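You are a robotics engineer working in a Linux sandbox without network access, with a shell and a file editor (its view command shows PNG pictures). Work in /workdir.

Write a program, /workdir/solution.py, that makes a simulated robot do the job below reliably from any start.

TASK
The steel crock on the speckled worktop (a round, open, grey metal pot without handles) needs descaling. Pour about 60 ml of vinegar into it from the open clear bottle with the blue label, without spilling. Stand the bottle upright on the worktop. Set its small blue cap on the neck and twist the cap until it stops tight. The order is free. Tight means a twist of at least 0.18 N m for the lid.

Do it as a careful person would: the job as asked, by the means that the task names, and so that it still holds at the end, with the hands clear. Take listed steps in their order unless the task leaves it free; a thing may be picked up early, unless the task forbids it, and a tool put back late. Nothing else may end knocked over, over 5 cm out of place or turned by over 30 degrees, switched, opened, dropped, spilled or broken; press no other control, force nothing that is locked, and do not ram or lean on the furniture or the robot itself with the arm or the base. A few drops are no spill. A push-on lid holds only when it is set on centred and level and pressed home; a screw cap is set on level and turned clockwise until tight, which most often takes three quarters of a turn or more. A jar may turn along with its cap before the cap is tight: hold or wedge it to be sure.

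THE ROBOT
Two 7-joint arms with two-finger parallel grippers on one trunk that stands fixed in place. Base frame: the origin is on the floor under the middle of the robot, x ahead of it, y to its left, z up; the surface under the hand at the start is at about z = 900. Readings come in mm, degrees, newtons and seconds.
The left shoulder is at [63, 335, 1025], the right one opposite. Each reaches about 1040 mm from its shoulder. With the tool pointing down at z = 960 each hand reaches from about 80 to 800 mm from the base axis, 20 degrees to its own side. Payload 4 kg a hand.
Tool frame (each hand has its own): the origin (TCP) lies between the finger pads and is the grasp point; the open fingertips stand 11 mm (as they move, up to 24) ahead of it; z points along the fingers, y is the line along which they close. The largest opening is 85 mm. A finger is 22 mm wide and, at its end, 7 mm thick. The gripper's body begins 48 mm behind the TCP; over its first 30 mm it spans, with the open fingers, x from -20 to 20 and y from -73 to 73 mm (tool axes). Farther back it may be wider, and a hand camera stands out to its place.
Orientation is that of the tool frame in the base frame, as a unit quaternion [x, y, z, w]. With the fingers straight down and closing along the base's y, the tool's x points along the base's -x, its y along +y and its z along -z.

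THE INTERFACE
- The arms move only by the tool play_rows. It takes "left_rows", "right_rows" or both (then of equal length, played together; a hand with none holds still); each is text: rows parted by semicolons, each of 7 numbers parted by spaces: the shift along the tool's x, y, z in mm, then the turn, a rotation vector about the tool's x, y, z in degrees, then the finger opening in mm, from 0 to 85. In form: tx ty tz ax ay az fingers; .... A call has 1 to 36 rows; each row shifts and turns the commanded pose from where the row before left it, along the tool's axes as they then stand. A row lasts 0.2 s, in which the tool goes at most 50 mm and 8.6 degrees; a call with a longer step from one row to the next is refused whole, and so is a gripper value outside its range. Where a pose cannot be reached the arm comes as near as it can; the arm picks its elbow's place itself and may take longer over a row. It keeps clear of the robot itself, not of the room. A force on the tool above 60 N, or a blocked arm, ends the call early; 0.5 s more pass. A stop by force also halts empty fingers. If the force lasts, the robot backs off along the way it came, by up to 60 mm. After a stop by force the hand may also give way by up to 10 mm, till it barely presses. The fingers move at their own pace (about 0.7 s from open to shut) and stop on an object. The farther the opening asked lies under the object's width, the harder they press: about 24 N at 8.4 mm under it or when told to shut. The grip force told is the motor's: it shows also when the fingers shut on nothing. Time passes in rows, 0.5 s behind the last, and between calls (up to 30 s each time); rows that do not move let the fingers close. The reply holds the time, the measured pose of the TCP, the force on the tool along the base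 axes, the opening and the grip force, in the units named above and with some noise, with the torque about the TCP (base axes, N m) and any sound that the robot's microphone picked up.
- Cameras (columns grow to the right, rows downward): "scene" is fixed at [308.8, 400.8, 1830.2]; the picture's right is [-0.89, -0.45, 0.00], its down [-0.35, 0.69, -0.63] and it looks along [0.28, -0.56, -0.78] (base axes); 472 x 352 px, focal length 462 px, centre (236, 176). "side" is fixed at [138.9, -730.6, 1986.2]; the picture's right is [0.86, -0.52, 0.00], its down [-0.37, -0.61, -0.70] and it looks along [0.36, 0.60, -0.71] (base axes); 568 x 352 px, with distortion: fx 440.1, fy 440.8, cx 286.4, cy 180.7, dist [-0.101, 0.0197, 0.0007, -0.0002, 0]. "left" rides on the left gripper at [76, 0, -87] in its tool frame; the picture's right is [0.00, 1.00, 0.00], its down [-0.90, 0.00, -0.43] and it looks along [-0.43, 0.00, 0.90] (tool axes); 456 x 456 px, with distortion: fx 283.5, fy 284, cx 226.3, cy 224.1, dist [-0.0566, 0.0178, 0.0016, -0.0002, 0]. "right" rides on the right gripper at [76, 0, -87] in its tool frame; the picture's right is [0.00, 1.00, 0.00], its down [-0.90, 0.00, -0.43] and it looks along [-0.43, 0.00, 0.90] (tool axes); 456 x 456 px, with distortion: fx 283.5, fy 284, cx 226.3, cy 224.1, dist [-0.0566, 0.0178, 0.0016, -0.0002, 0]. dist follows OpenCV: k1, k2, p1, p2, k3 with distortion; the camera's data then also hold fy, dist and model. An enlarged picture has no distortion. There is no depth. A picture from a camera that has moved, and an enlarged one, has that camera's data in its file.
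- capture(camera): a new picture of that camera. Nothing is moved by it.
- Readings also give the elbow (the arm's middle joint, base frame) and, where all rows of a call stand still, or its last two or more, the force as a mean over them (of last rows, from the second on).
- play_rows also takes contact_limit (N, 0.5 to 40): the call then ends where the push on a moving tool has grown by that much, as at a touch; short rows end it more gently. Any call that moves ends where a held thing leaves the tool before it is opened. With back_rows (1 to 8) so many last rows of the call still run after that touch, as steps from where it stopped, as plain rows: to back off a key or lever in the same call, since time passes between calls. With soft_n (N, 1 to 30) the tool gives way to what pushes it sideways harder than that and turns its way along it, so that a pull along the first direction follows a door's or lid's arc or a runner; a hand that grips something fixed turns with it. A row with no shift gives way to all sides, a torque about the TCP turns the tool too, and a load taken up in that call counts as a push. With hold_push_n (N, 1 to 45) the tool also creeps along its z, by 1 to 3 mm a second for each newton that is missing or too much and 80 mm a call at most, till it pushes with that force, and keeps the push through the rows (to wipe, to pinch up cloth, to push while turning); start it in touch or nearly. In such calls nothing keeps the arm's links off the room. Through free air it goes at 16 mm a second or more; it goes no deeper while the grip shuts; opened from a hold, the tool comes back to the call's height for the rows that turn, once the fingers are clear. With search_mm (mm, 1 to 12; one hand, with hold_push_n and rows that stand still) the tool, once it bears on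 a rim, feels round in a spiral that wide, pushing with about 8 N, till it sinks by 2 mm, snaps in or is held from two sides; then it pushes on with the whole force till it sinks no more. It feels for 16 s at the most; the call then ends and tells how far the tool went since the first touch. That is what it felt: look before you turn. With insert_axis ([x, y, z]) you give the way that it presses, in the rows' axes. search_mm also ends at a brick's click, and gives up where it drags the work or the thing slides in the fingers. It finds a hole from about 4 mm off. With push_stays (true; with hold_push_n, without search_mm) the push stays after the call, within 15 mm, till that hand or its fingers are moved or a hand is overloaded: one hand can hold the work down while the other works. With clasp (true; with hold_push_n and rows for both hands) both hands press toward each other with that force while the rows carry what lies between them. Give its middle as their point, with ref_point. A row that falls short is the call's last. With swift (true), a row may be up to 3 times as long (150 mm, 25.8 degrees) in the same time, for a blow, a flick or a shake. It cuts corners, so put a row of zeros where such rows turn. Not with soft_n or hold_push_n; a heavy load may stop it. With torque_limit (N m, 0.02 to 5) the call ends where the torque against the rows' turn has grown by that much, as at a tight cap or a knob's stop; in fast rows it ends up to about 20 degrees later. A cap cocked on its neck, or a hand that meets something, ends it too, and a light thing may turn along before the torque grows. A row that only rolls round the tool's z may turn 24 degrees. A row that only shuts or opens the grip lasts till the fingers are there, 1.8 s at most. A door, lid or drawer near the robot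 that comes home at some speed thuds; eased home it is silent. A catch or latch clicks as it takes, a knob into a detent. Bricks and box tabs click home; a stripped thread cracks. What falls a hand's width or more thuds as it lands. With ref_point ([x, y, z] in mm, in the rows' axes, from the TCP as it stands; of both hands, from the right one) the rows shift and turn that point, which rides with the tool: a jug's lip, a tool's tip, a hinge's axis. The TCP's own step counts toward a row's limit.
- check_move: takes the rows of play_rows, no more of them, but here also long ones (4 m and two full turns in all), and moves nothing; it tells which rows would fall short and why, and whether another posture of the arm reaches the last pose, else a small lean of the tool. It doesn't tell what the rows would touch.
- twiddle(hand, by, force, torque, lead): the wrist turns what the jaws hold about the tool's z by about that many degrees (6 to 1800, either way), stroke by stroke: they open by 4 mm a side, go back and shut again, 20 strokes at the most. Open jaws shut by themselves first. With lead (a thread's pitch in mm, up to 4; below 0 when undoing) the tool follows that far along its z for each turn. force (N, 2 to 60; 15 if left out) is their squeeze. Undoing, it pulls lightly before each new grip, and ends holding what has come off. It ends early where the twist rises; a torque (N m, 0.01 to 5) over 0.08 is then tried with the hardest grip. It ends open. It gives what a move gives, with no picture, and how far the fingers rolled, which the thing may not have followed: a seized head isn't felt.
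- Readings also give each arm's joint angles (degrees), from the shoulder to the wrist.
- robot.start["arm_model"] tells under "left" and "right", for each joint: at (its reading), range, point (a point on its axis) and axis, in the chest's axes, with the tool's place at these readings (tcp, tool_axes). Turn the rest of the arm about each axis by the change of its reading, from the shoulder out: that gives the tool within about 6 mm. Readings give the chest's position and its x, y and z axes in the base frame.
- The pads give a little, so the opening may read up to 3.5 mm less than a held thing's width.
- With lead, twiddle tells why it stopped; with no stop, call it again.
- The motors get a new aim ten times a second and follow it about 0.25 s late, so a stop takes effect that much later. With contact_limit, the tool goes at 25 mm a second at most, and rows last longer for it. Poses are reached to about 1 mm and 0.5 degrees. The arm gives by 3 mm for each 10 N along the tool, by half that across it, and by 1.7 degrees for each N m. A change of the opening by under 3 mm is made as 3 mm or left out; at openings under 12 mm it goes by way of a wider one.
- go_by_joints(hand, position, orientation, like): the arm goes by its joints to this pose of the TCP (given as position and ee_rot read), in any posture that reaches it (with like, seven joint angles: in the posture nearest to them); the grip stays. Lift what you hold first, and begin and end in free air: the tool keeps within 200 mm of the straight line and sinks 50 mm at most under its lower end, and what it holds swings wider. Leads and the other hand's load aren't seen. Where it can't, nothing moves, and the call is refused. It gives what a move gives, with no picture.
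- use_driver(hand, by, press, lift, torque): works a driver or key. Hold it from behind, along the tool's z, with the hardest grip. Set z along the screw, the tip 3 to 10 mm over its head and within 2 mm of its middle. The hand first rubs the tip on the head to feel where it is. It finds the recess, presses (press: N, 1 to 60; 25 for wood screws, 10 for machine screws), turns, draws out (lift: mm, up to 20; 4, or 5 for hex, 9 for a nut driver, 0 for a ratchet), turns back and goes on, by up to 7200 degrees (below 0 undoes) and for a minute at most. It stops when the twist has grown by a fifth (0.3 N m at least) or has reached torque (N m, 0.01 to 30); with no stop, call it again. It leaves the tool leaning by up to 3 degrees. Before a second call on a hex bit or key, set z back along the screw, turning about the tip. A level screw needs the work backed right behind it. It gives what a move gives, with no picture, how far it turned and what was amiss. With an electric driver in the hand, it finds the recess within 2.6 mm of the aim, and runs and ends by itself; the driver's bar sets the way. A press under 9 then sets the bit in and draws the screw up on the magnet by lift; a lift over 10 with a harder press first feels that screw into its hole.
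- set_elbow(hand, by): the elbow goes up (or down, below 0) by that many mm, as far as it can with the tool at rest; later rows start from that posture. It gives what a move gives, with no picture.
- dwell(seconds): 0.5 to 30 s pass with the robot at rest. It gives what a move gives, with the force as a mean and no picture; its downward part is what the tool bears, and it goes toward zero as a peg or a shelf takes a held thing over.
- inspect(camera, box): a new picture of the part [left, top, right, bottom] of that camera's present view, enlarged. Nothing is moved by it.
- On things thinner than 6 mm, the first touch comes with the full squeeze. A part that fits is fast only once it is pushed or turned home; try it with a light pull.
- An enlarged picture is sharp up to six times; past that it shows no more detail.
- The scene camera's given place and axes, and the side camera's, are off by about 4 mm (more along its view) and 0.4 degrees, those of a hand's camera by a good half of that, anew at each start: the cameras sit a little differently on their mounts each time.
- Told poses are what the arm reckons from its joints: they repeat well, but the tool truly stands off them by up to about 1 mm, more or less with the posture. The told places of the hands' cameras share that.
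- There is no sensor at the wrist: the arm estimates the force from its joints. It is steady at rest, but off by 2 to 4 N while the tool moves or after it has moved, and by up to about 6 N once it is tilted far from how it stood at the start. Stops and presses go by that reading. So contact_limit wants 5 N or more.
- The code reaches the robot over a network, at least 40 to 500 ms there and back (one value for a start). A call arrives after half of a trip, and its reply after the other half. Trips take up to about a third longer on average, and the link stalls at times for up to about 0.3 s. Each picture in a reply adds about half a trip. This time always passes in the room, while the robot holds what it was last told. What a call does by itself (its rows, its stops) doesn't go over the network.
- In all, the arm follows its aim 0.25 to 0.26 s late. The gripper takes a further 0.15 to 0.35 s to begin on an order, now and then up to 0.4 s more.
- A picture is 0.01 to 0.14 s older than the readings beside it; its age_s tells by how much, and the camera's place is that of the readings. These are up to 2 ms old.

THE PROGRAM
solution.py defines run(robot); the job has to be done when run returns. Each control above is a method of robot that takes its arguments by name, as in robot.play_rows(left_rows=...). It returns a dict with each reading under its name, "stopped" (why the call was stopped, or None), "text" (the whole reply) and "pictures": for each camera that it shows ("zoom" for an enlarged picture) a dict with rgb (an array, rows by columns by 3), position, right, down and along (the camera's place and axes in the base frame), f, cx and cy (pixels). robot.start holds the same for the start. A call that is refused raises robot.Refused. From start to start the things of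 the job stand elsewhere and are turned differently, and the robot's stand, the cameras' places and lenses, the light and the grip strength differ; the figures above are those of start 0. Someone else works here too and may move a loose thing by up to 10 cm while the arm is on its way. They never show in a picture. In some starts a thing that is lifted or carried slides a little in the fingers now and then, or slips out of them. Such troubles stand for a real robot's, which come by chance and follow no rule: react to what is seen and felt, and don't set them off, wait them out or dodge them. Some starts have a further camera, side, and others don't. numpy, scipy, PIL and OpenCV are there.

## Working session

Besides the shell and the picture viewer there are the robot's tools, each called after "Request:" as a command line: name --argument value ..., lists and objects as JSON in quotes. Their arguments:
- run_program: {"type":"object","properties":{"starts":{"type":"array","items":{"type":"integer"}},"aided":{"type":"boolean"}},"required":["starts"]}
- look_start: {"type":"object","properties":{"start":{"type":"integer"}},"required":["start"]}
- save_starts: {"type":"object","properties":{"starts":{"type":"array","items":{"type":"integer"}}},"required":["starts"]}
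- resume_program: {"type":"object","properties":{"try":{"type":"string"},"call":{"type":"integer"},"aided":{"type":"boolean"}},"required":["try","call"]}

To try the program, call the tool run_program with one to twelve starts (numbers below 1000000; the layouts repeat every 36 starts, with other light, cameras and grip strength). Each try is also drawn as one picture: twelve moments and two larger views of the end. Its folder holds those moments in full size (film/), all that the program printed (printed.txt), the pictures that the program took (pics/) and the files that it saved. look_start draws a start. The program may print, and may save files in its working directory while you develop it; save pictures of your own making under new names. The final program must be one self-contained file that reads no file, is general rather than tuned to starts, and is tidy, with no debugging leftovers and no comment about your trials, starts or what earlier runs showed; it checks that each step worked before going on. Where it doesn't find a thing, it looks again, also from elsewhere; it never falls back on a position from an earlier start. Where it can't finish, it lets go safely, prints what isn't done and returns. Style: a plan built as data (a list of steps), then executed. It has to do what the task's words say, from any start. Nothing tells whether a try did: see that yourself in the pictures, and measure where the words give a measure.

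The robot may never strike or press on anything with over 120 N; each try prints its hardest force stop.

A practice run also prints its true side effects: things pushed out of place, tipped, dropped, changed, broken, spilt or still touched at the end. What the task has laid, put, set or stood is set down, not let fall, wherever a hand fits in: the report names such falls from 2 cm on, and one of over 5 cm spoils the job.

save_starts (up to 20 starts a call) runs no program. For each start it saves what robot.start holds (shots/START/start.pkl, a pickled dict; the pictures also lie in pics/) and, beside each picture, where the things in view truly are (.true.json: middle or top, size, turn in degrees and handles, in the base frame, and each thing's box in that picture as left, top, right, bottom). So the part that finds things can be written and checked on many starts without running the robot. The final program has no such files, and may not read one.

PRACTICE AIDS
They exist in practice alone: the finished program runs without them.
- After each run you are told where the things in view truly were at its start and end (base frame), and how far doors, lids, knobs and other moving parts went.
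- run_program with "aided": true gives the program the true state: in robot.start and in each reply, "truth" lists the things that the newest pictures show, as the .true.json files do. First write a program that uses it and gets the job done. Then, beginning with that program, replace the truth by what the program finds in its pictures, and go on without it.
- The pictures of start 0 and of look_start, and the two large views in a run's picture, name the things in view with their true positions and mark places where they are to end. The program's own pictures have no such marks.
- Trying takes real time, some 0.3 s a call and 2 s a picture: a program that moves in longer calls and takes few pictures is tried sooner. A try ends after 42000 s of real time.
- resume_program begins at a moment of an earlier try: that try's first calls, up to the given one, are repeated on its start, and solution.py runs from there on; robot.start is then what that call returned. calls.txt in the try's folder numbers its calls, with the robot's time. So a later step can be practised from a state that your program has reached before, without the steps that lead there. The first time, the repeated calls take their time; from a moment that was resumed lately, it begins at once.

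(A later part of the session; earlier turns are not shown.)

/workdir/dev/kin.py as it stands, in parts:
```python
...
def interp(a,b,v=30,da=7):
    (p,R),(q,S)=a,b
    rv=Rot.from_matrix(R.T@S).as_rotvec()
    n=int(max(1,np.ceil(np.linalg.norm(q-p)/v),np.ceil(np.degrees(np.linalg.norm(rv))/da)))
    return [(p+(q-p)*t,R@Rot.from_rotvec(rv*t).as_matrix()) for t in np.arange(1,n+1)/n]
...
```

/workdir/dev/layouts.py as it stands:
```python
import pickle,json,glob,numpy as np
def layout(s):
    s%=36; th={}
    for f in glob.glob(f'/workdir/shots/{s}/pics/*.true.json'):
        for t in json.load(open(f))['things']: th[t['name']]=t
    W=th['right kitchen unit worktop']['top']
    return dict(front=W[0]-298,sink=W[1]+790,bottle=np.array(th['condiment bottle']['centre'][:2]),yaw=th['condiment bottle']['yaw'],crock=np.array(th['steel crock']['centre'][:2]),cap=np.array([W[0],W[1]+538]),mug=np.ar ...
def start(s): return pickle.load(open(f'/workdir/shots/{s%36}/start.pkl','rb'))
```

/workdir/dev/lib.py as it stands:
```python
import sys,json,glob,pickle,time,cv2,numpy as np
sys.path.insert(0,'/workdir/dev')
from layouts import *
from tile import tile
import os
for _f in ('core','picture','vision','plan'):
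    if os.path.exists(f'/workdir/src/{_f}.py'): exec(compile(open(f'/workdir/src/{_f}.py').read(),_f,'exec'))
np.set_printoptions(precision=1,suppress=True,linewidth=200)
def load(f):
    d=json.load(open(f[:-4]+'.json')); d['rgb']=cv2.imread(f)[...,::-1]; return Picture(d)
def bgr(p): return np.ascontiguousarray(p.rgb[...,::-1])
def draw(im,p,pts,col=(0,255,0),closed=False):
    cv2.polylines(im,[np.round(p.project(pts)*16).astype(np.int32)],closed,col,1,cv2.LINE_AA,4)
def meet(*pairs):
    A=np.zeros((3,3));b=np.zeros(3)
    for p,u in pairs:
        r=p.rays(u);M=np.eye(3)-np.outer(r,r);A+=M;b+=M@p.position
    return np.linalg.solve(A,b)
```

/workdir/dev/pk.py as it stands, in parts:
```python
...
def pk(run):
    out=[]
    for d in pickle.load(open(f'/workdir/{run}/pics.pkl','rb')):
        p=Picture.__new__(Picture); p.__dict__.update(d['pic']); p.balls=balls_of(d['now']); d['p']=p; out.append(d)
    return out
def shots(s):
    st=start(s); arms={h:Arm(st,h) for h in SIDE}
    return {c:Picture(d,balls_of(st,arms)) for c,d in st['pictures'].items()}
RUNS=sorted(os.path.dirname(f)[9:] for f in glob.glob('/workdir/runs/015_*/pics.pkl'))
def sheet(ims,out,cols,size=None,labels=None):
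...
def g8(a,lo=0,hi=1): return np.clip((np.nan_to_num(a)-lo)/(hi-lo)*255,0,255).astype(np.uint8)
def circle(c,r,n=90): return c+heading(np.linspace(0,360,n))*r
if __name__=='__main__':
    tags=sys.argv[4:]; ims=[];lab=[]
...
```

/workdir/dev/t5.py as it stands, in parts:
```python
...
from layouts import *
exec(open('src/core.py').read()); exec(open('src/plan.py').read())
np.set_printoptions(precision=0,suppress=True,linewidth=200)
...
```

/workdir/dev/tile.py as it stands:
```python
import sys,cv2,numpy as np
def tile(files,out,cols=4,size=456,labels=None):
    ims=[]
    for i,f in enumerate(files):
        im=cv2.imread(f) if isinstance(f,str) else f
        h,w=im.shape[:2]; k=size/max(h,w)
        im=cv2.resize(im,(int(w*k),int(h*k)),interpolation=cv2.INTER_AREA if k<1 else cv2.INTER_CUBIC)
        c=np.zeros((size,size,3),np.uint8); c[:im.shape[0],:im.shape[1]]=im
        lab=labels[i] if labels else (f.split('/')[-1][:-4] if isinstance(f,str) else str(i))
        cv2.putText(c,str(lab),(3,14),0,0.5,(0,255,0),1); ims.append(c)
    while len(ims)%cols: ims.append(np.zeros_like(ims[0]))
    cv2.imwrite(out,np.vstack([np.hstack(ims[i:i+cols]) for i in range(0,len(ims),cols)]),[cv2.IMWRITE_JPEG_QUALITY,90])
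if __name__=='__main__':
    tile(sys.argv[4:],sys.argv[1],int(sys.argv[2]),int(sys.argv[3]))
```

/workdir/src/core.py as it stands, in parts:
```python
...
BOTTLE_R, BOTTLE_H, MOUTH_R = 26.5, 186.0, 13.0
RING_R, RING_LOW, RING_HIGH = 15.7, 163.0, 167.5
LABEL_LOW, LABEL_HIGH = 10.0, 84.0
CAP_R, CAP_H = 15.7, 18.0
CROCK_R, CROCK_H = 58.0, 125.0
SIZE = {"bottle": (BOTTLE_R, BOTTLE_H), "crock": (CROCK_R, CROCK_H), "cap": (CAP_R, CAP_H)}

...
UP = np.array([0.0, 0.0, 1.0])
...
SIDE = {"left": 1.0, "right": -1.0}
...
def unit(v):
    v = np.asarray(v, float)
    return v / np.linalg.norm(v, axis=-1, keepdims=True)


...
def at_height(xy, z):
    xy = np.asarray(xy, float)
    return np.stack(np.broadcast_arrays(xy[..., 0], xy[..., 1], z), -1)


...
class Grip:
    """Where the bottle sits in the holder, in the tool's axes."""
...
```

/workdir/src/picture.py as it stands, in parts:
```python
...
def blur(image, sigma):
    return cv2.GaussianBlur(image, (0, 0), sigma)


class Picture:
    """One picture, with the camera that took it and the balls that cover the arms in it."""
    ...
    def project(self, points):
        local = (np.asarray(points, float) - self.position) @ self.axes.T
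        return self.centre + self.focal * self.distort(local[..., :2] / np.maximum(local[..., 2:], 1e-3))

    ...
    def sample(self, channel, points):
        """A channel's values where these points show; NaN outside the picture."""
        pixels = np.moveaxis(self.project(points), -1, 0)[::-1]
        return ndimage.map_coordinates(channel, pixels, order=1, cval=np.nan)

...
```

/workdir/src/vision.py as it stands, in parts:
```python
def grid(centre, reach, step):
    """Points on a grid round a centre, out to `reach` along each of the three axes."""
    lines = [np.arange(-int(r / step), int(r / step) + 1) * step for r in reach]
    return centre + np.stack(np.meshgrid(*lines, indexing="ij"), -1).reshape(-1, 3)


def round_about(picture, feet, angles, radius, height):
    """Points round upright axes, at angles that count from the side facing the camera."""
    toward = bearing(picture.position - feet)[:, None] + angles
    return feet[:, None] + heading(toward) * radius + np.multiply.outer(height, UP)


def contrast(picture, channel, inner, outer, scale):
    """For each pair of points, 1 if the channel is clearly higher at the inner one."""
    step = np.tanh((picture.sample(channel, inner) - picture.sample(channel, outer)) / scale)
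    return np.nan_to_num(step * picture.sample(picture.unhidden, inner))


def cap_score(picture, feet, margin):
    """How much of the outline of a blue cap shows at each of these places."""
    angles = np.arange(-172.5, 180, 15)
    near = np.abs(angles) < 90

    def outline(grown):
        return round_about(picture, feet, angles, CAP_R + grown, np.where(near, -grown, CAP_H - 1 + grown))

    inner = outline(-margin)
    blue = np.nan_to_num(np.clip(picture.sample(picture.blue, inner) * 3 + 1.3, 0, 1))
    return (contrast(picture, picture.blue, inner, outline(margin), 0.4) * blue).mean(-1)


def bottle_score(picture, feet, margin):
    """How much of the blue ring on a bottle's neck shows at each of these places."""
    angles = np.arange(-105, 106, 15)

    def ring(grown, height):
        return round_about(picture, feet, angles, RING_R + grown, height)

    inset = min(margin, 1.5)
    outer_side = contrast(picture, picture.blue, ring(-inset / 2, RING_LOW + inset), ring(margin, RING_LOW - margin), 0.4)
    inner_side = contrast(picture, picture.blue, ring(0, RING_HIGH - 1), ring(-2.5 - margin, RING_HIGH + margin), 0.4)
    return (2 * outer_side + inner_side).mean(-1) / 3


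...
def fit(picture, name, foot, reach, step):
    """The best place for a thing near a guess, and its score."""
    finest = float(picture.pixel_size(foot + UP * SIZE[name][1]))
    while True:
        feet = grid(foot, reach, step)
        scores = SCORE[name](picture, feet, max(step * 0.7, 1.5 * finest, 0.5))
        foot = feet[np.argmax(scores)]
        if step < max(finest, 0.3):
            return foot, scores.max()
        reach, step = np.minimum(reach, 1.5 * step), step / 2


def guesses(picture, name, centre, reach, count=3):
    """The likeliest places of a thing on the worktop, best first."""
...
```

```bash
cd /workdir/dev; cat > v2.py <<'EOF'
from pk import *
N={'bottle':'condiment bottle','crock':'steel crock','cap':'lid'}
def fit3(p,name,foot,m):
    ray=unit(foot+UP*SIZE[name][1]*0.9-p.position); a=unit(np.cross(ray,UP)); A=np.array([a,np.cross(ray,a),ray*4])
    for step in (1,0.5,0.25,0.125):
        feet=foot+grid(np.zeros(3),np.ones(3)*step*4,step)@A; s=SCORE[name](p,feet,max(m,step)); foot=feet[s.argmax()]
    return foot,s.max()
for name,tag in (('bottle','above_ring'),('bottle','neck_hover_z'),('cap','cap_hover_z'),('cap','cap_gripped'),('cap','neck_hover_z')):
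    print(name,tag)
    for r in RUNS:
        for d in pk(r):
            if d['tag']!=tag: continue
            p=d['p']; p.balls=(); t=np.array(d['T'][N[name]]['centre'])-UP*SIZE[name][1]/2
            A=Rotation.from_quat(d['now'][d['cam']+'_ee_rot']).as_matrix()
            f2,s2=fit(p,name,t,(16,16,0),2); f3,s3=fit3(p,name,f2,0.6)
            print('  ',r[14:],(f2-t)@A,'%.2f'%s2,(f3-t)@A,'%.2f'%s3,'range %.1f'%((f3-t)@unit(t+UP*SIZE[name][1]*.9-p.position)))
EOF
python v2.py
```

```text
bottle above_ring
   1086 [ 0.2 -1.4  1.1] 0.78 [-3.7 -1.2  9.8] 0.81 range 10.5
   1124 [ 1.1 -1.5  6.4] 0.79 [ 0.7 -1.5  6.8] 0.82 range 6.2
   1163 [0.8 0.3 4.4] 0.79 [-1.8  0.3 10.4] 0.82 range 10.4
   1201 [ 0.1 -3.   0.5] 0.76 [-1.9 -3.1  5.1] 0.78 range 5.5
   1241 [1.1 0.8 6.2] 0.84 [1.1 0.8 6.2] 0.84 range 5.5
   1317 [1.1 1.9 6.4] 0.82 [-0.7  2.1 10.5] 0.84 range 10.2
   1392 [-0.2 -0.4 -1.2] 0.68 [-3.  -0.3  5.8] 0.77 range 6.4
   1430 [1.  0.3 5.7] 0.73 [-0.6  0.2  9.4] 0.78 range 9.1
   1473 [0.6 0.9 3.3] 0.81 [-0.3  0.9  5.6] 0.82 range 5.4
   1510 [ 1.8 -2.1 10.3] 0.66 [ 1.4 -2.1 11.2] 0.66 range 10.1
bottle neck_hover_z
   1086 [-1.  -2.3 -0. ] 0.74 [ 0.4 -2.  -3.8] 0.82 range -3.6
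   1124 [-2.8 -0.7  0. ] 0.74 [-2.1 -0.6 -1.9] 0.78 range -0.8
   1163 [ 2.1 -0.2  0. ] 0.70 [ 1.8 -0.3  2.1] 0.73 range 1.1
   1201 [ 0.8 -0.4  0. ] 0.75 [ 2.1 -0.3 -5.5] 0.85 range -5.8
   1317 [ 1.7 -2.5 -0. ] 0.75 [ 1.8 -2.5 -0.5] 0.77 range -1.3
   1430 [-2.5 -1.1 -0. ] 0.69 [-1.5 -1.4 -2.3] 0.72 range -1.4
   1473 [-2.2 -0.7  0. ] 0.77 [-1.6 -0.7 -0.8] 0.80 range -0.0
   1510 [-2.  -0.2  0. ] 0.76 [-1.9 -0.2  0.1] 0.79 range 0.9
cap cap_hover_z
   1086 [ 0.5 -2.  -0. ] 0.83 [-0.1 -2.3  1.4] 0.90 range 1.3
   1124 [-0.8 -0.4  0. ] 0.74 [-1.5 -0.4  1.3] 0.87 range 1.9
   1163 [ 2.4 -1.2  0. ] 0.41 [-0.7 -1.4  8.5] 0.89 range 7.9
   1201 [2.6 0.5 0. ] 0.89 [ 2.7  0.5 -0.5] 0.91 range -1.7
   1317 [ 3.1 -2.1 -0. ] 0.64 [ 1.7 -2.4  3.2] 0.83 range 2.0
   1430 [-0.5 -1.5  0. ] 0.67 [-2.  -1.5  3.8] 0.95 range 4.2
   1473 [ 1.2 -1.6 -0. ] 0.51 [-1.6 -1.4  3.6] 0.89 range 3.9
   1510 [2.7 1.3 0. ] 0.63 [-0.2  1.1  5.8] 0.97 range 5.2
cap cap_gripped
   1086 [ 0.3 -2.2  0. ] 0.76 [-1.6 -2.3  3.6] 0.86 range 3.8
   1124 [-1.   0.3  0. ] 0.69 [-3.1 -0.3  2.8] 0.87 range 4.1
   1163 [ 3.3 -0.7  0. ] 0.40 [ 1.  -1.1  5.2] 0.73 range 3.5
   1201 [2.5 0.3 0. ] 0.87 [1.8 0.2 1.3] 0.92 range -0.0
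   1317 [ 2.4 -2.3 -0. ] 0.61 [-0.3 -2.7  4.2] 0.85 range 3.5
   1430 [-0.5 -1.5  0. ] 0.70 [-2.8 -1.9  3.9] 0.95 range 4.8
   1473 [ 0.6  0.  -0. ] 0.50 [-2.6 -1.8  5.2] 0.88 range 5.6
   1510 [3.  2.7 0. ] 0.58 [-0.4  1.5  4.9] 0.88 range 4.1
cap neck_hover_z
   1086 [ 0.8 -1.9 -0. ] 0.77 [-0.1 -2.   1.9] 0.83 range 1.5
   1124 [-0.9 -0.5  0. ] 0.66 [-2.9 -0.5  3.5] 0.81 range 4.5
   1163 [6.2 1.3 0. ] 0.48 [ 0.9 -0.2  7.9] 0.83 range 5.7
   1201 [ 0.9 -0.1  0. ] 0.66 [ 1.1  0.1 -0.5] 0.69 range -1.1
   1317 [ 3.3 -2.7 -0. ] 0.63 [ 1.7 -2.5  3.2] 0.81 range 1.4
   1430 [-0.1 -0.3 -0. ] 0.60 [-3.1 -1.6  4. ] 0.77 range 5.1
   1473 [ 0.7 -1.3  0. ] 0.56 [-2.  -2.2  4.2] 0.79 range 4.5
   1510 [0. 0. 0.] 0.65 [-1.9 -0.3  3.6] 0.86 range 4.0
```

```bash
cd /workdir/dev; cat > v3.py <<'EOF'
import pk as K
from pk import *
import lib
N={'bottle':'condiment bottle','crock':'steel crock','cap':'lid'}
D=[d for r in RUNS for d in pk(r)]
def ev(name,tags):
    out=[]
    for tag in tags:
        E=[];S=[]
        for d in D:
            if d['tag']!=tag: continue
            p=d['p']; p.balls=(); t=np.array(d['T'][N[name]]['centre'])-UP*SIZE[name][1]/2
            f,s=fit(p,name,t,(12,12,0),2); E.append((f-t)@unit((t-p.position)*[1,1,0])); S.append(s)
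        out.append('%s %.1f±%.1f s%.2f/%.2f'%(tag,np.mean(E),np.std(E),np.mean(S),np.min(S)))
    return ' | '.join(out)
for R in (14.8,15.2,15.6):
  for lo,hi in ((164,168),(165,169),(165,168.5),(164.5,169)):
    lib.RING_R,lib.RING_LOW,lib.RING_HIGH=R,lo,hi
    print(R,lo,hi,ev('bottle',['above_ring','neck_hover_z','survey_bottle']))
for R in (14.9,15.2,15.5):
  for H in (17,18):
    lib.CAP_R,lib.CAP_H=R,H
    print(R,H,ev('cap',['cap_hover_z','cap_gripped','neck_hover_z','survey_cap']))
EOF
python v3.py
```

```text
14.8 164 168 above_ring 1.5±3.2 s0.77/0.66 | neck_hover_z -0.7±1.9 s0.62/0.57 | survey_bottle 0.3±2.0 s0.77/0.72
14.8 165 169 above_ring -0.1±3.1 s0.78/0.66 | neck_hover_z -1.1±1.8 s0.63/0.59 | survey_bottle -0.5±1.7 s0.78/0.74
14.8 165 168.5 above_ring 0.0±3.2 s0.78/0.68 | neck_hover_z -1.1±1.9 s0.63/0.59 | survey_bottle -0.5±1.6 s0.78/0.73
14.8 164.5 169 above_ring 0.6±3.3 s0.76/0.64 | neck_hover_z -0.9±1.9 s0.62/0.58 | survey_bottle -0.3±1.7 s0.77/0.73
15.2 164 168 above_ring 2.2±3.2 s0.79/0.67 | neck_hover_z -0.3±1.9 s0.68/0.64 | survey_bottle 0.8±1.9 s0.82/0.79
15.2 165 169 above_ring 0.6±3.2 s0.79/0.67 | neck_hover_z -0.6±1.8 s0.70/0.66 | survey_bottle 0.1±1.6 s0.82/0.81
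15.2 165 168.5 above_ring 0.8±3.1 s0.80/0.70 | neck_hover_z -0.6±1.8 s0.71/0.66 | survey_bottle 0.1±1.5 s0.83/0.81
15.2 164.5 169 above_ring 1.2±3.3 s0.77/0.65 | neck_hover_z -0.5±1.9 s0.69/0.65 | survey_bottle 0.4±1.7 s0.82/0.80
15.6 164 168 above_ring 3.0±3.3 s0.78/0.68 | neck_hover_z 0.2±1.9 s0.75/0.70 | survey_bottle 1.5±1.9 s0.84/0.82
15.6 165 169 above_ring 1.5±3.3 s0.77/0.67 | neck_hover_z -0.1±1.8 s0.76/0.71 | survey_bottle 0.8±1.7 s0.84/0.81
15.6 165 168.5 above_ring 1.6±3.4 s0.78/0.69 | neck_hover_z -0.1±1.8 s0.77/0.72 | survey_bottle 0.9±1.7 s0.84/0.81
15.6 164.5 169 above_ring 1.9±3.3 s0.75/0.65 | neck_hover_z 0.1±1.8 s0.74/0.69 | survey_bottle 1.0±1.7 s0.84/0.81
14.9 17 cap_hover_z -1.1±1.5 s0.77/0.65 | cap_gripped -1.1±1.6 s0.77/0.63 | neck_hover_z -1.1±2.3 s0.67/0.51 | survey_cap 0.0±2.9 s0.86/0.77
14.9 18 cap_hover_z -1.7±1.5 s0.83/0.75 | cap_gripped -1.9±1.6 s0.81/0.53 | neck_hover_z -1.8±2.0 s0.75/0.58 | survey_cap -0.5±2.9 s0.93/0.89
15.2 17 cap_hover_z -1.4±1.5 s0.84/0.75 | cap_gripped -1.4±1.6 s0.80/0.60 | neck_hover_z -1.4±2.0 s0.73/0.61 | survey_cap -0.1±2.9 s0.95/0.92
15.2 18 cap_hover_z -1.6±1.6 s0.84/0.62 | cap_gripped -1.7±1.7 s0.79/0.39 | neck_hover_z -1.9±2.2 s0.73/0.56 | survey_cap -0.6±2.9 s0.97/0.94
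15.5 17 cap_hover_z -1.3±1.6 s0.83/0.51 | cap_gripped -1.4±1.8 s0.78/0.42 | neck_hover_z -1.4±2.1 s0.73/0.60 | survey_cap -0.2±2.9 s0.97/0.94
15.5 18 cap_hover_z -1.3±1.5 s0.79/0.43 | cap_gripped -1.5±1.6 s0.72/0.40 | neck_hover_z -1.5±2.2 s0.68/0.52 | survey_cap -0.6±2.9 s0.95/0.82
```

```bash
cd /workdir; python - <<'EOF'
s=open('src/core.py').read()
s=s.replace("RING_R, RING_LOW, RING_HIGH = 15.7, 163.0, 167.5","RING_R, RING_LOW, RING_HIGH = 15.5, 165.0, 168.5").replace("CAP_R, CAP_H = 15.7, 18.0","CAP_R, CAP_H = 15.3, 16.0")
open('src/core.py','w').write(s)
s=open('src/vision.py').read()
s=s.replace("CAP_H - 1 + grown","CAP_H + grown").replace("1.5 * finest, 0.5))","1.5 * finest, 0.8))")
s=s.replace("    return (2 * outer_side + inner_side).mean(-1) / 3\n","""    body = round_about(picture, feet, np.tile([-90, 0, 90], 3), 14, np.repeat([25, 50, 75], 3))
    beside = round_about(picture, feet, np.tile([-90, 90], 3), 45, np.repeat([25, 50, 75], 2))
    label = picture.sample(picture.blue, body).mean(-1) - picture.sample(picture.blue, beside).mean(-1)
    return (2 * outer_side + inner_side).mean(-1) / 3 * np.clip(np.nan_to_num(0.6 + 2.5 * label, nan=0.9), 0.5, 1)
""")
open('src/vision.py','w').write(s)
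EOF
cd dev; cat > v4.py <<'EOF'
from pk import *
for s in range(36):
    L=layout(s); P=shots(s); row=[]
    for name in ('bottle','crock','cap'):
        t=L[name]; a=[];b=[]
        for c,p in P.items():
            if name=='cap':
                p=Picture(start(s)['pictures'][c],p.balls+[(at_height(L['bottle'],900+np.array([15,45,75,165.])),np.array([32,32,32,20.]))])
            gs=guesses(p,name,np.array([600,-100]),(330,600),2)
            lim=14 if c in SIDE else 30
            good=[g[1] for g in gs if np.linalg.norm(g[0][:2]-t)<lim]; bad=[g[1] for g in gs if np.linalg.norm(g[0][:2]-t)>=lim]
            a.append('%2.0f'%(good[0]*100) if good else ' -'); b.append('%2.0f'%(bad[0]*100 if bad else 0))
        row.append(' '.join(a).ljust(11)+' / '+' '.join(b).ljust(11))
    print('%2d'%s,' | '.join(row),list(P) if s==0 else '',flush=True)
EOF
python v4.py
```

```text
 0  - 68  -  - / 45 42 29 57 | 85  -  - 82 / 28 29 32 38 | 86 94 68 95 / 35 35 41 47 ['scene', 'right', 'left', 'side']
 1 61 67  - 39 / 41 28 40 38 | 96 56  - 70 / 31 28 30 35 | 84  - 97 99 / 50 42 44 45 
 2  - 78 75 47 / 42 36 32 36 |  - 92  - 93 / 30 35 21 41 | 55  - 98 99 / 33 42 30  0 
 3  - 69  - 48 / 37 39 31 39 | 52  - 78 65 / 34 20 39 33 | 51 99 99 66 / 48 45 35 52 
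 4 45 44  -  - / 37 26 30 48 |  - 38 53 90 / 35 20 19 31 | 95 99 98 76 / 52 49 39 38 
 5 59 75  - 72 / 40 26 28 35 | 81 48 86 88 / 28 32 28 40 | 77  - 98 98 / 21 53 32  0 
 6 66 65  - 50 / 45 43 33 57 | 92  - 77 69 / 31 20 35 31 | 72  -  - 86 /  0 49 37 35 
 7  - 74 62 60 / 44 33 32 57 |  - 90  - 75 / 28 28 29 39 | 52  - 97 95 / 48 45 44 43 
 8  - 76 73  - / 44 34 26 41 |  - 68 67 82 / 35 22 27 43 | 51 99  - 97 / 44 56 30 49 
 9 42  - 61 71 / 38 29 39 50 | 79 90  - 81 / 51 29 27 34 | 91  - 97 81 / 39 36 48 59 
10  - 79  -  - / 38 28 37 51 |  -  - 65 87 / 30 23 29 27 | 89  - 98 48 / 58 39 41 49 
11 60  - 68  - / 31 39 37 43 | 78 86  - 85 / 27 26 27 27 |  -  - 97 79 / 32 60 40 49 
12 71  - 74 69 / 41 45 37 49 | 97  -  - 86 / 40 35 35 36 | 61 81 97 65 / 39 50 35  0 
13 67  -  - 52 / 45 27 29 43 | 86  -  - 81 / 42 21 28 40 | 98  - 38 92 / 46 43 31 36 
14 58 67 67 52 / 39 42 29 38 | 94 51 33 90 / 31 34 28 33 | 75  - 98 85 / 52 58 34 41 
15 75  -  -  - / 59 36 34 55 | 87  - 67 22 / 40 24 27 30 | 93  - 97 98 /  0 45 39 56 
16 50 63 77 43 / 47 28 31 42 | 47 51 62 64 / 38 27 27 45 | 47 98 98 98 / 39 35 34 42 
17 46  - 69 50 / 33 40 33 50 | 52  - 81 69 / 31 23 32 31 | 59  - 98 47 / 35 38 36 32 
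18 52 70  - 46 / 50 49 32 40 | 90 59 63 92 / 35 28 32 31 | 98  - 99 97 /  0 58 39 30 
19 52  - 79 46 / 51 42 33 57 | 93 92 66 79 / 43 35 30 28 | 97 99 96 69 / 29 37 43 30 
20 57 49  -  - / 56 32 36 55 | 92  -  -  - / 39 23 28 29 | 98  - 98 99 / 50 56 48 66 
21  - 77 79 42 / 45 35 36 43 |  - 51 49 88 / 39 27 20 44 | 56 99  - 92 / 40 35 41 48 
22 65  - 75 61 / 41 27 28 49 | 96  -  - 82 / 41 29 32 32 | 72 96  - 93 / 49 48 29  0 
23 81  - 68 62 / 49 33 25 41 | 91  -  - 64 / 37 22 31 35 | 98 99  - 98 /  0 63 51 69 
24  - 39  -  - / 36 31 17 38 | 41 25  - 75 / 35 26 25 37 | 42  -  -  - / 53 40 36 52 
25 77 69  - 41 / 42 42 42 48 | 95  - 42 79 / 33 21 23 37 | 97  - 98 98 /  0 47 41 54 
26  - 77  - 75 / 44 26 31 41 |  -  -  - 80 / 32 32 27 37 | 41  -  - 99 / 35 41 33  0 
27 70 85 82  - / 44 31 34 44 | 91  -  - 93 / 31 28 33 34 | 99  - 98 94 / 47 43 43 49 
28 55 75  - 59 / 51 50 33 42 | 81  -  - 96 / 41 32 29 37 |  - 47 99 97 / 60 48 52 38 
29 39 71 72 46 / 45 24 28 44 | 42 68 41  - / 36 21 31 36 | 51  - 99  - / 40 45 50 98 
30 75 72  - 64 / 59 52 31 46 | 91  - 91 62 / 34 33 34 36 |  -  - 98 99 / 35 54 45  0 
31 57 71  - 45 / 40 40 39 44 | 39 92 41 86 /  0 27 28 28 | 94  - 99 79 / 64 52 42 35 
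32  -  -  - 63 / 46 29 39 58 | 95  - 80 83 / 40 22 35 41 | 73  - 99 98 / 45 45 52  0 
33 63 75  -  - / 61 37 37 43 | 84  -  - 88 / 43 31 26 44 | 99  - 95 98 / 54 47 45 52 
34 70  -  - 54 / 50 31 28 47 | 81  - 87 88 / 37 24 24 28 | 97  - 81 61 / 50 55 44 31 
35 65 85 81 57 / 46 29 29 36 | 93 25 49 79 / 39 25 42 31 | 77 99  - 66 / 39 35 34  0 
```

```bash
cd /workdir/dev; python - <<'EOF'
from pk import *
ims=[]
for s,c in ((29,'side'),(20,'side'),(23,'right'),(24,'right')):
    L=layout(s); p=shots(s)[c]; im=bgr(p)
    q=Picture(start(s)['pictures'][c],p.balls+[(at_height(L['bottle'],900+np.array([15,45,75,165.])),np.array([32,32,32,20.]))])
    for g,sc in guesses(q,'cap',np.array([600,-100]),(330,600),2):
        draw(im,p,circle(g+UP*9,30)); print(s,g,sc,L['cap'])
    ims.append(im)
sheet(ims,'../v/a.png',2,700)
EOF
```

```text
29 [608.  -6. 900.] 0.9842265 [630.  20.]
29 [602. -14. 900.] 0.9671591 [630.  20.]
20 [672.  16. 900.] 0.98610616 [680.  20.]
20 [ 348. -246.  900.] 0.65764713 [680.  20.]
23 [678.  18. 900.] 0.9850025 [680.  20.]
23 [ 894. -424.  900.] 0.62636 [680.  20.]
24 [ 890. -482.  900.] 0.4028487 [630.  20.]
24 [ 300. -171.  900.] 0.39646733 [630.  20.]
```

View /workdir/v/a.png

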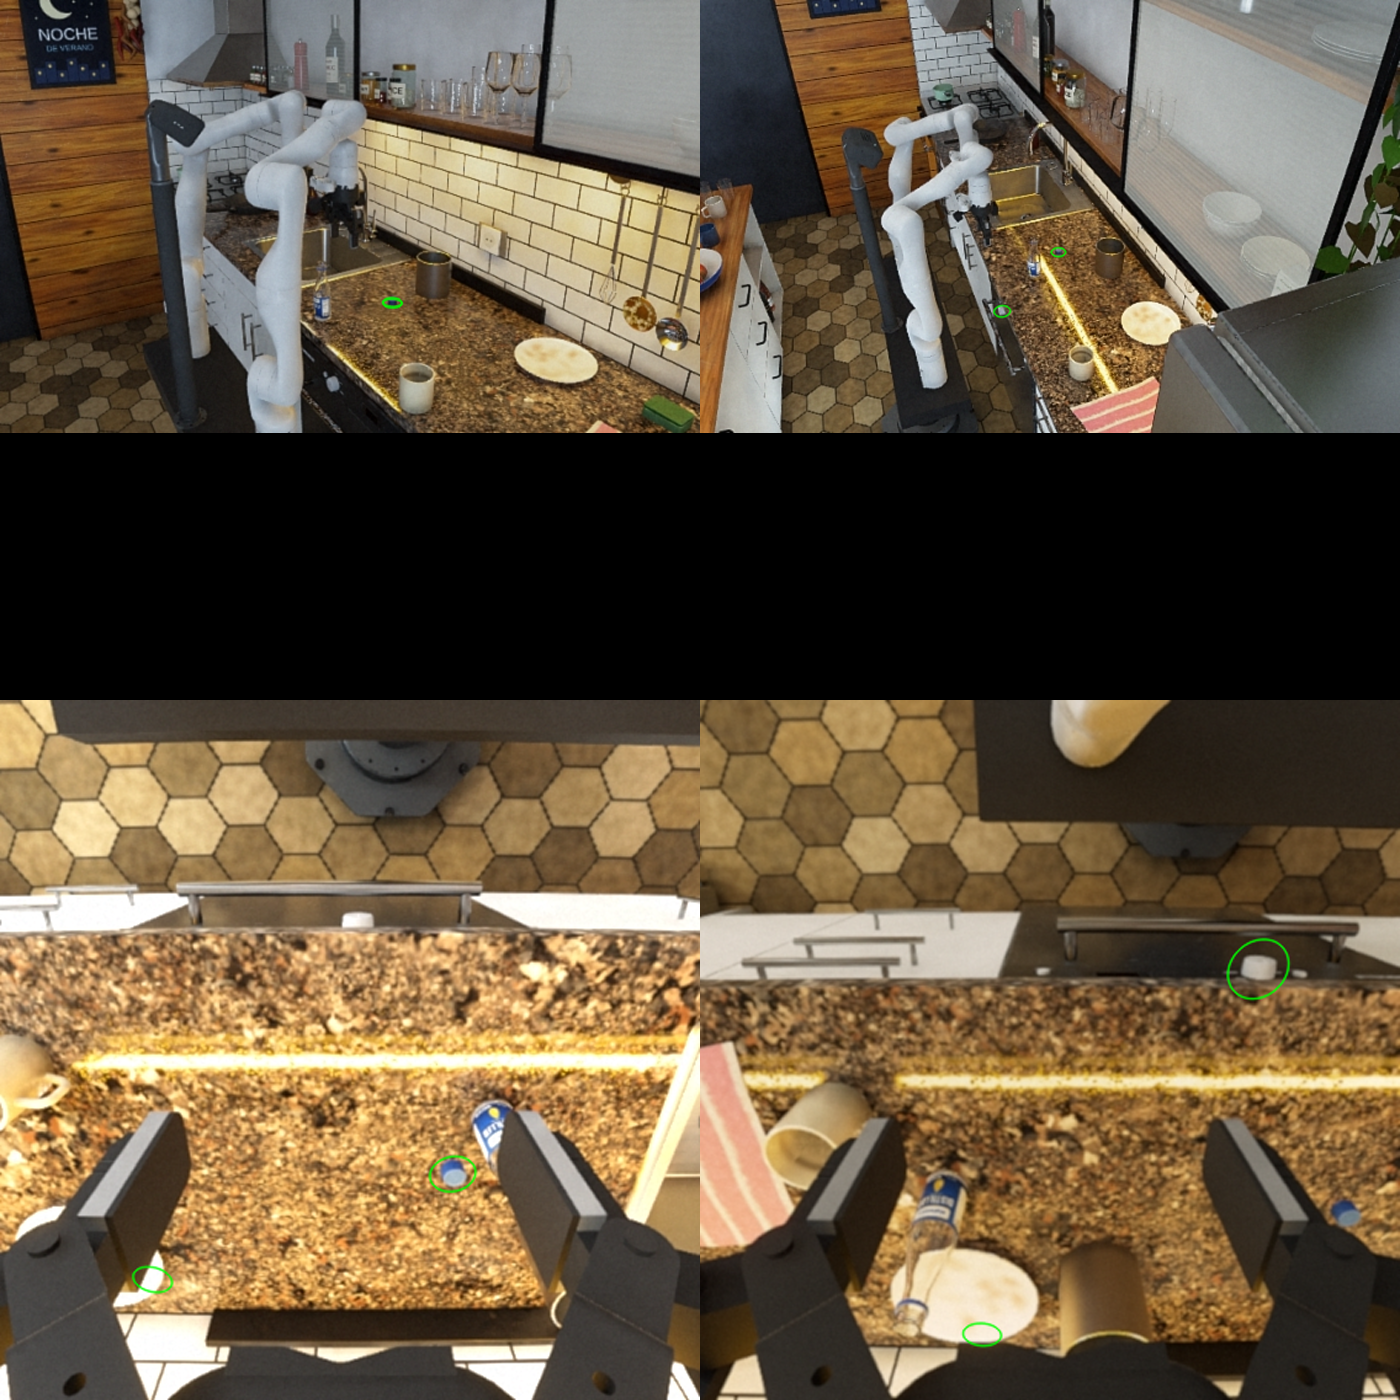

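```bash
cd /workdir; python - <<'EOF'
s=open('src/vision.py').read()
s=s.replace("""    blue = np.nan_to_num(np.clip(picture.sample(picture.blue, inner) * 3 + 1.3, 0, 1))
    return (contrast(picture, picture.blue, inner, outline(margin), 0.4) * blue).mean(-1)
""","""    blue = np.sort(np.nan_to_num(picture.sample(picture.blue, inner), nan=-1))[:, -5]
    return contrast(picture, picture.blue, inner, outline(margin), 0.4).mean(-1) * np.clip(0.6 + 3 * blue, 0.2, 1)
""")
s+='''

class Worktop:
    """The worktop's front edge, the sink's near edge, what is bare and what else stands there."""
    STEP = 5.0
    X, Y = np.arange(150, 1000, STEP), np.arange(-800, 700, STEP)

    def __init__(self, pictures):
        self.pictures = pictures
        self.cells = at_height(np.dstack(np.meshgrid(self.X, self.Y, indexing="ij")), TOP)
        speckle = self.speckle(self.cells)
        with_top = (self.Y > -350) & (self.Y < 100)
        self.front = self.edge(self.X, np.ma.median(np.ma.masked_invalid(speckle[:, with_top]), 1), 220, 450, 8)
        basin = (self.X > self.front + 220) & (self.X < self.front + 480)
        self.sink = self.edge(self.Y, -np.ma.median(np.ma.masked_invalid(speckle[basin]), 0), 50, 550, 16)
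        x, y = self.cells[..., 0], self.cells[..., 1]
        top = (x > self.front) & (x < self.front + WORKTOP_DEPTH - 40) & (y < self.sink - 10)
        plain = ndimage.binary_opening(top & (speckle < 0.5), iterations=2)
        self.free = ndimage.distance_transform_edt(top & ~plain & np.isfinite(speckle)) * self.STEP
        self.clutter = self.cylinders(plain)

    def speckle(self, points):
        """The most speckle that any picture shows behind these points; NaN where none shows them."""
        seen = [np.where(p.sample(p.unhidden, points) > 0.9, p.sample(blur(p.speckle, 3), points), np.nan)
                for p in self.pictures]
        return np.fmax.reduce(seen)

    @staticmethod
    def edge(line, profile, low, high, width):
        """Where a profile steps up most."""
        profile = np.interp(line, line[~np.ma.getmaskarray(profile)], profile.compressed())
        step = np.convolve(profile, np.r_[np.ones(width), -np.ones(width)], "same")
        return float(line[np.argmax(np.where((line > low) & (line < high), step, -np.inf))])

    def cylinders(self, plain):
        """Upright cylinders (x, y, radius, height) that cover the plain patches."""
        depth, found = ndimage.distance_transform_edt(plain) * self.STEP, []
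        while depth.max() > 18:
            radius, middle = depth.max(), self.cells.reshape(-1, 3)[np.argmax(depth)]
            apart = np.linalg.norm(self.cells - middle, axis=-1)
            heights = np.arange(20.0, 141, 10)
            solid = [np.mean(self.speckle(self.cells[apart < radius] + UP * z) > 0.5) < 0.3 for z in heights]
            found.append((middle[0], middle[1], radius + 8, heights[np.argmin(solid[:-1] + [False])]))
            depth[apart < radius + 5] = 0
        return found

    def room_at(self, xy):
        """How far the worktop is bare round these places."""
        index = (np.asarray(xy) - [self.X[0], self.Y[0]]) / self.STEP
        return ndimage.map_coordinates(self.free, index.T, order=1)
'''
open('src/vision.py','w').write(s)
EOF
cd dev; cat > v5.py <<'EOF'
from pk import *
def thing_balls(L):
    return [(at_height(L['bottle'],900+np.array([15,45,75,110,140,170.])),np.array([34,34,34,32,26,22.])),(at_height(L['crock'],900+np.array([15,60,110.])),np.full(3,70.)),(at_height(L['cap'],np.array([908.])),np.array([24.]))]
def show(W,L):
    im=np.dstack([g8(W.speckle(W.cells))]*3); im[W.free>70,0]=0
    im=cv2.resize(im,None,fx=2,fy=2)
    uv=lambda x,y:(int((y+800)/2.5),int((x-150)/2.5))
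    for x,y,r,h in W.clutter: cv2.circle(im,uv(x,y),int(r/2.5),(0,0,255)); cv2.putText(im,'%d'%h,uv(x,y),0,0.4,(0,255,0))
    cv2.line(im,uv(W.front,-800),uv(W.front,700),(0,255,0)); cv2.line(im,uv(150,W.sink),uv(1000,W.sink),(0,255,0))
    if L['mug'] is not None: cv2.circle(im,uv(*L['mug']),16,(255,0,0))
    return im
if __name__=='__main__':
  ims=[]
  for r in RUNS:
    L=layout(int(r[14:])); ps=[d['p'] for d in pk(r) if d['tag'] in('start','survey')]
    for p in ps: p.balls=p.balls+thing_balls(L)
    t=time.time(); W=Worktop(ps); print(r,W.front-L['front'],W.sink-L['sink'],len(W.clutter),'%.1f'%(time.time()-t)); ims.append(show(W,L))
  sheet(ims,'../v/a.png',3,600)
  out=[]
  for s in range(36):
    L=layout(s); ps=[p for c,p in shots(s).items() if c in SIDE]
    for p in ps: p.balls=p.balls+thing_balls(L)
    W=Worktop(ps); out.append((int(W.front-L['front']),int(W.sink-L['sink'])))
  print(out)
EOF
python v5.py
```

```text
runs/015_start1086 -12.0 13.0 10 0.6
runs/015_start1124 -12.0 13.0 5 0.4
runs/015_start1163 -12.0 13.0 8 0.5
runs/015_start1201 -12.0 13.0 6 0.4
runs/015_start1241 -12.0 13.0 7 0.4
runs/015_start1317 -12.0 13.0 6 0.4
runs/015_start1392 -17.0 13.0 9 0.6
runs/015_start1430 -12.0 8.0 6 0.4
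runs/015_start1473 -12.0 13.0 9 0.5
runs/015_start1510 -12.0 8.0 10 0.6
[(-12, 18), (-12, 8), (-12, 13), (-12, 13), (-17, 13), (-12, 13), (-17, 13), (-7, 8), (-12, 8), (-7, 13), (-17, 13), (-12, 18), (-12, 13), (-12, 13), (-12, 13), (-17, 8), (-12, 13), (-12, 13), (-12, 8), (-12, 18), (-17, 13), (-12, 13), (-12, 13), (-17, 13), (-17, 8), (-17, 18), (-17, 13), (-12, 13), (-12, 13), (-12, 8), (-12, 13), (-17, 13), (-17, 13), (-7, 8), (-12, 8), (-12, 8)]
```

View /workdir/v/a.png

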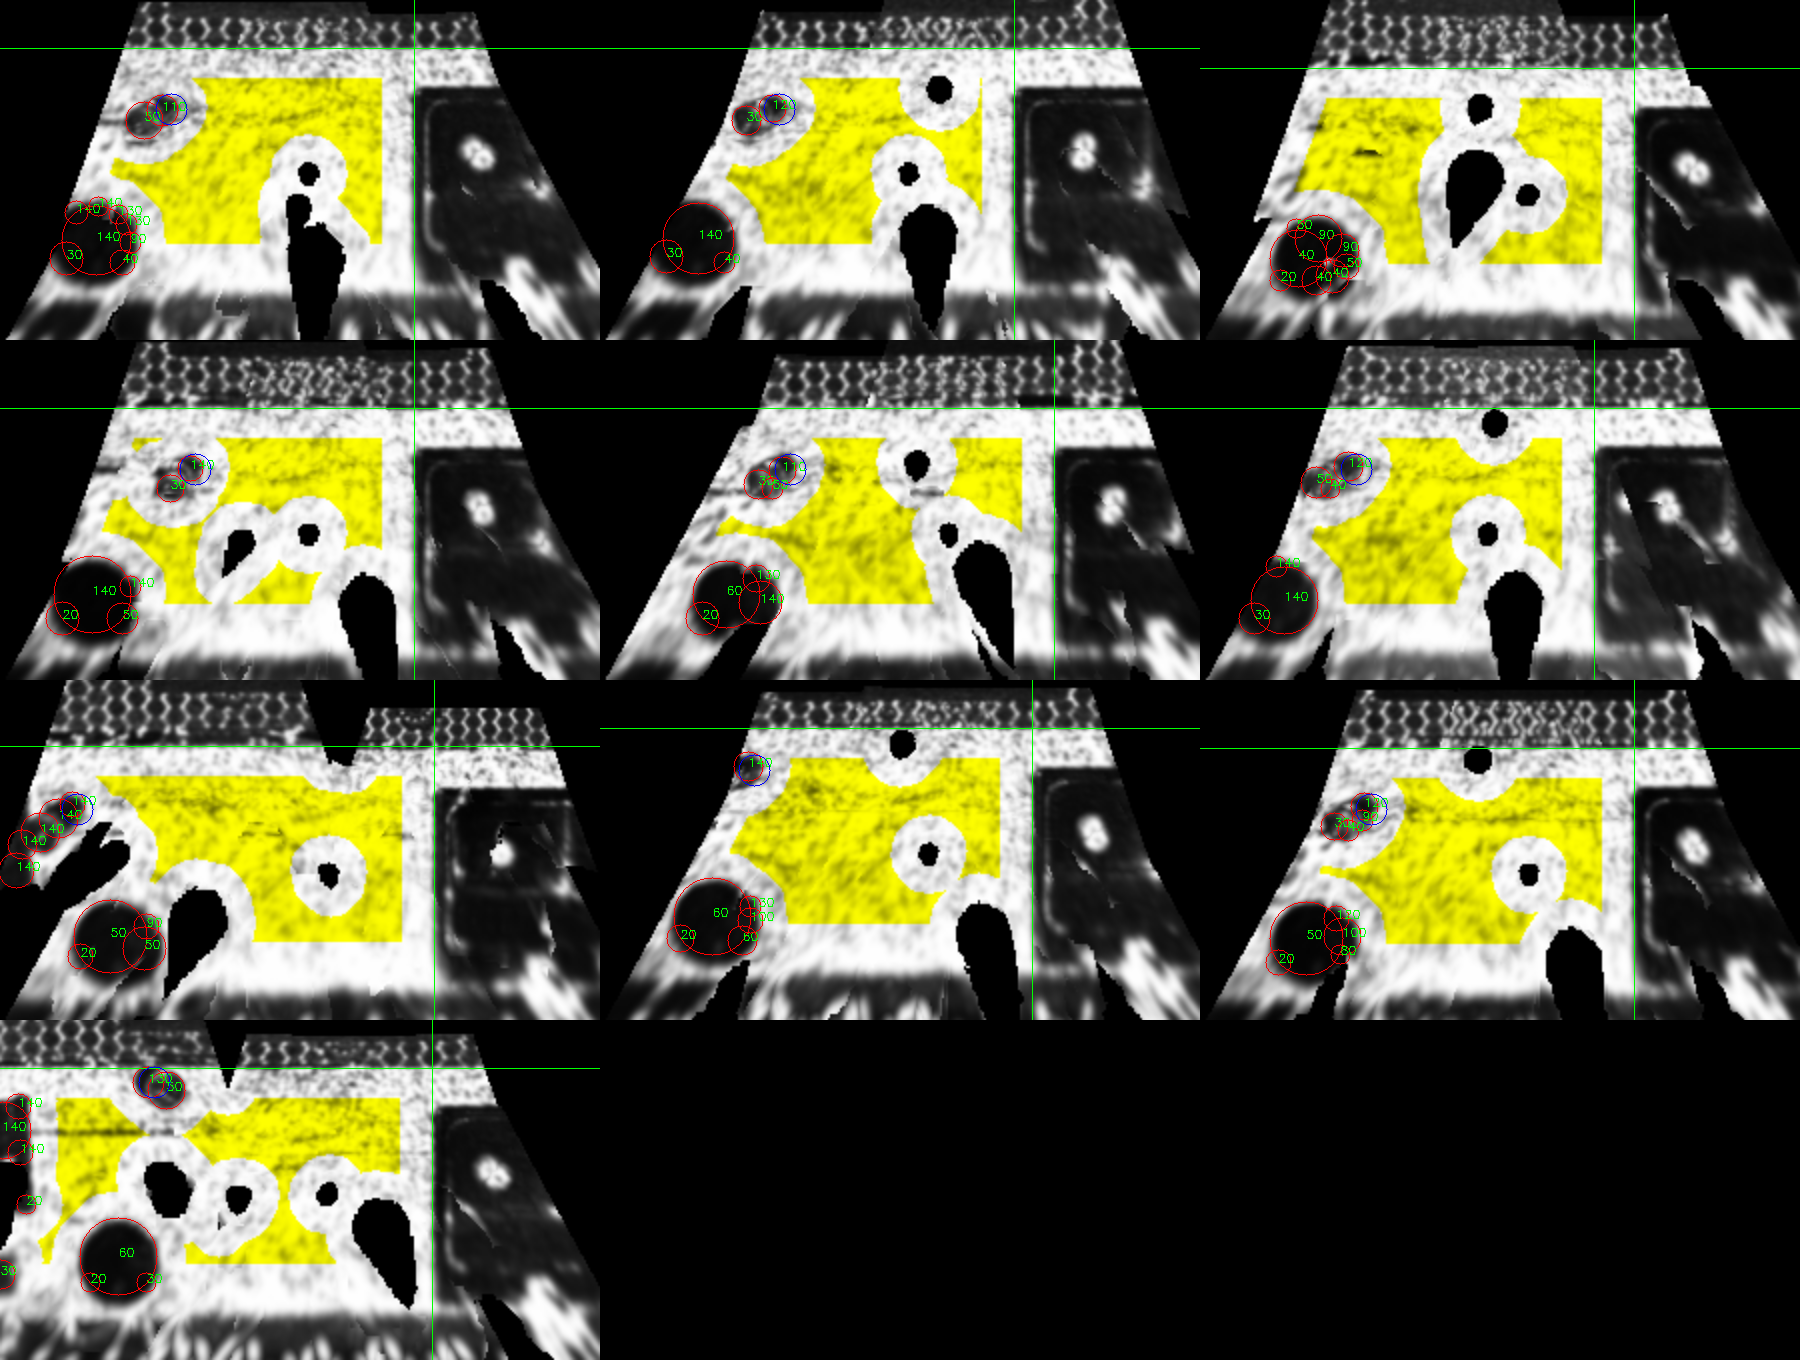

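```bash
cd /workdir; python - <<'EOF'
s=open('src/vision.py').read()
a=s.index("    def cylinders(self, plain):"); b=s.index("    def room_at")
s=s[:a]+'''    def cylinders(self, plain):
        """Upright cylinders (x, y, radius, height) that cover the plain patches, handles included."""
        depth, found = ndimage.distance_transform_edt(plain) * self.STEP, []
        while depth.max() > 18:
            radius, middle = depth.max(), self.cells.reshape(-1, 3)[np.argmax(depth)]
            found.append((middle[0], middle[1], 0.75 * radius + 42, CLUTTER_H))
            depth[np.linalg.norm(self.cells - middle, axis=-1) < radius + 25] = 0
        return found

'''+s[b:]
s=s.replace("220, 450, 8)","220, 450, 8) + self.BLEED").replace("50, 550, 16)","50, 550, 16) - self.BLEED").replace("    STEP = 5.0\n","    STEP, BLEED = 5.0, 12.0\n").replace("(y < self.sink - 10)","(y < self.sink)")
open('src/vision.py','w').write(s)
s=open('src/core.py').read()
s=s.replace('SIZE = {"bottle"','CLUTTER_H = 95.0\nSIZE = {"bottle"')
open('src/core.py','w').write(s)
EOF
cd dev; cat > v6.py <<'EOF'
from pk import *
def foot_of(d):
    h=d['cam']; p=np.array(d['now'][h+'_position']); A=Rotation.from_quat(d['now'][h+'_ee_rot']).as_matrix()
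    return p+A@Grip().foot
if __name__=='__main__':
  ims=[];lab=[]
  for r in RUNS:
    seen=set()
    for d in pk(r):
        if d['tag'] not in('gripped','beside','over_spot') or d['tag'] in seen: continue
        seen.add(d['tag']); p=d['p']; p.balls=(); f=foot_of(d)
        dz=np.arange(-40,30,0.5); feet=f+UP*dz[:,None]; row=[]
        for ang in (np.arange(-70,71,5),np.arange(115,246,5)):
            c=contrast(p,p.blue,round_about(p,feet,ang,26.5,82.5),round_about(p,feet,ang,26.5,85.5),0.3).mean(-1)
            row.append('%5.1f %.2f'%(dz[c.argmax()],c.max()))
        t=np.array(d['T']['condiment bottle']['centre'])-UP*93
        print(r[14:],d['tag'].ljust(9),row,(t-f)[2].round(1),((t-f)@unit((f-p.position)*[1,1,0])).round(1))
        z=np.arange(120,10,-0.4); P=round_about(p,f+UP*z[:,None],np.arange(120,240,1.),24,0.)
        u=p.project(P).astype(np.float32); ims.append(cv2.remap(bgr(p),u[...,0],u[...,1],cv2.INTER_LINEAR)); lab.append(r[14:])
  sheet(ims,'../v/a.png',10,190,lab)
EOF
python v6.py
```

```text
1086 gripped   [' -6.5 0.67', '-10.5 0.26'] -0.0 -0.4
1086 beside    [' -8.5 0.75', ' -8.5 0.20'] 0.3 -0.9
1086 over_spot [' -6.5 0.63', '-23.0 0.14'] 0.7 -1.0
1124 gripped   ['  0.5 0.37', ' -2.5 0.61'] 0.4 -0.0
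1124 beside    [' 24.5 0.34', ' -3.0 0.69'] -0.0 0.0
1124 over_spot ['-12.0 0.32', '-11.5 0.61'] -7.6 -2.2
1163 gripped   ['  0.0 0.63', ' 21.5 0.13'] 0.2 -0.2
1163 beside    ['  0.5 0.65', ' -3.0 0.14'] -0.2 -0.2
1163 over_spot [' -2.0 0.72', ' -8.0 0.25'] -1.8 -0.7
1201 gripped   [' 20.5 0.22', ' -6.5 0.73'] 0.1 -0.3
1201 beside    [' 25.5 0.21', ' -7.0 0.79'] 0.1 0.3
1201 over_spot [' 26.5 0.16', ' -7.5 0.81'] 0.3 0.1
1241 gripped   [' -2.0 0.67', ' -7.0 0.16'] -0.2 -0.0
1241 beside    [' -2.0 0.73', ' -7.0 0.20'] -0.3 0.0
1317 gripped   [' -1.0 0.58', ' -3.0 0.38'] 0.4 0.0
1317 beside    [' -2.0 0.41', ' -3.5 0.43'] 0.3 -0.2
1317 over_spot [' -0.5 0.53', ' -3.0 0.40'] 0.7 0.2
1392 gripped   ['-10.5 0.82', '-10.0 0.47'] -0.3 0.1
1430 gripped   ['  1.0 0.37', ' -5.0 0.43'] -0.3 -0.9
1430 beside    [' -1.0 0.40', ' -5.0 0.39'] -0.2 -0.4
1430 over_spot ['  1.5 0.36', ' -4.5 0.49'] -0.0 -0.1
1473 gripped   [' 27.0 0.18', ' -6.0 0.52'] -0.1 -0.2
1473 beside    [' 29.5 0.12', '-10.0 0.80'] -2.9 -0.7
1473 over_spot [' 16.0 0.34', '-19.5 0.65'] -11.9 -3.3
1510 gripped   ['  0.0 0.31', ' -3.0 0.77'] -0.3 -0.5
1510 beside    [' -0.5 0.20', ' -2.5 0.76'] -0.0 -0.4
1510 over_spot [' 26.5 0.28', '-18.0 0.72'] -14.1 -1.9
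```

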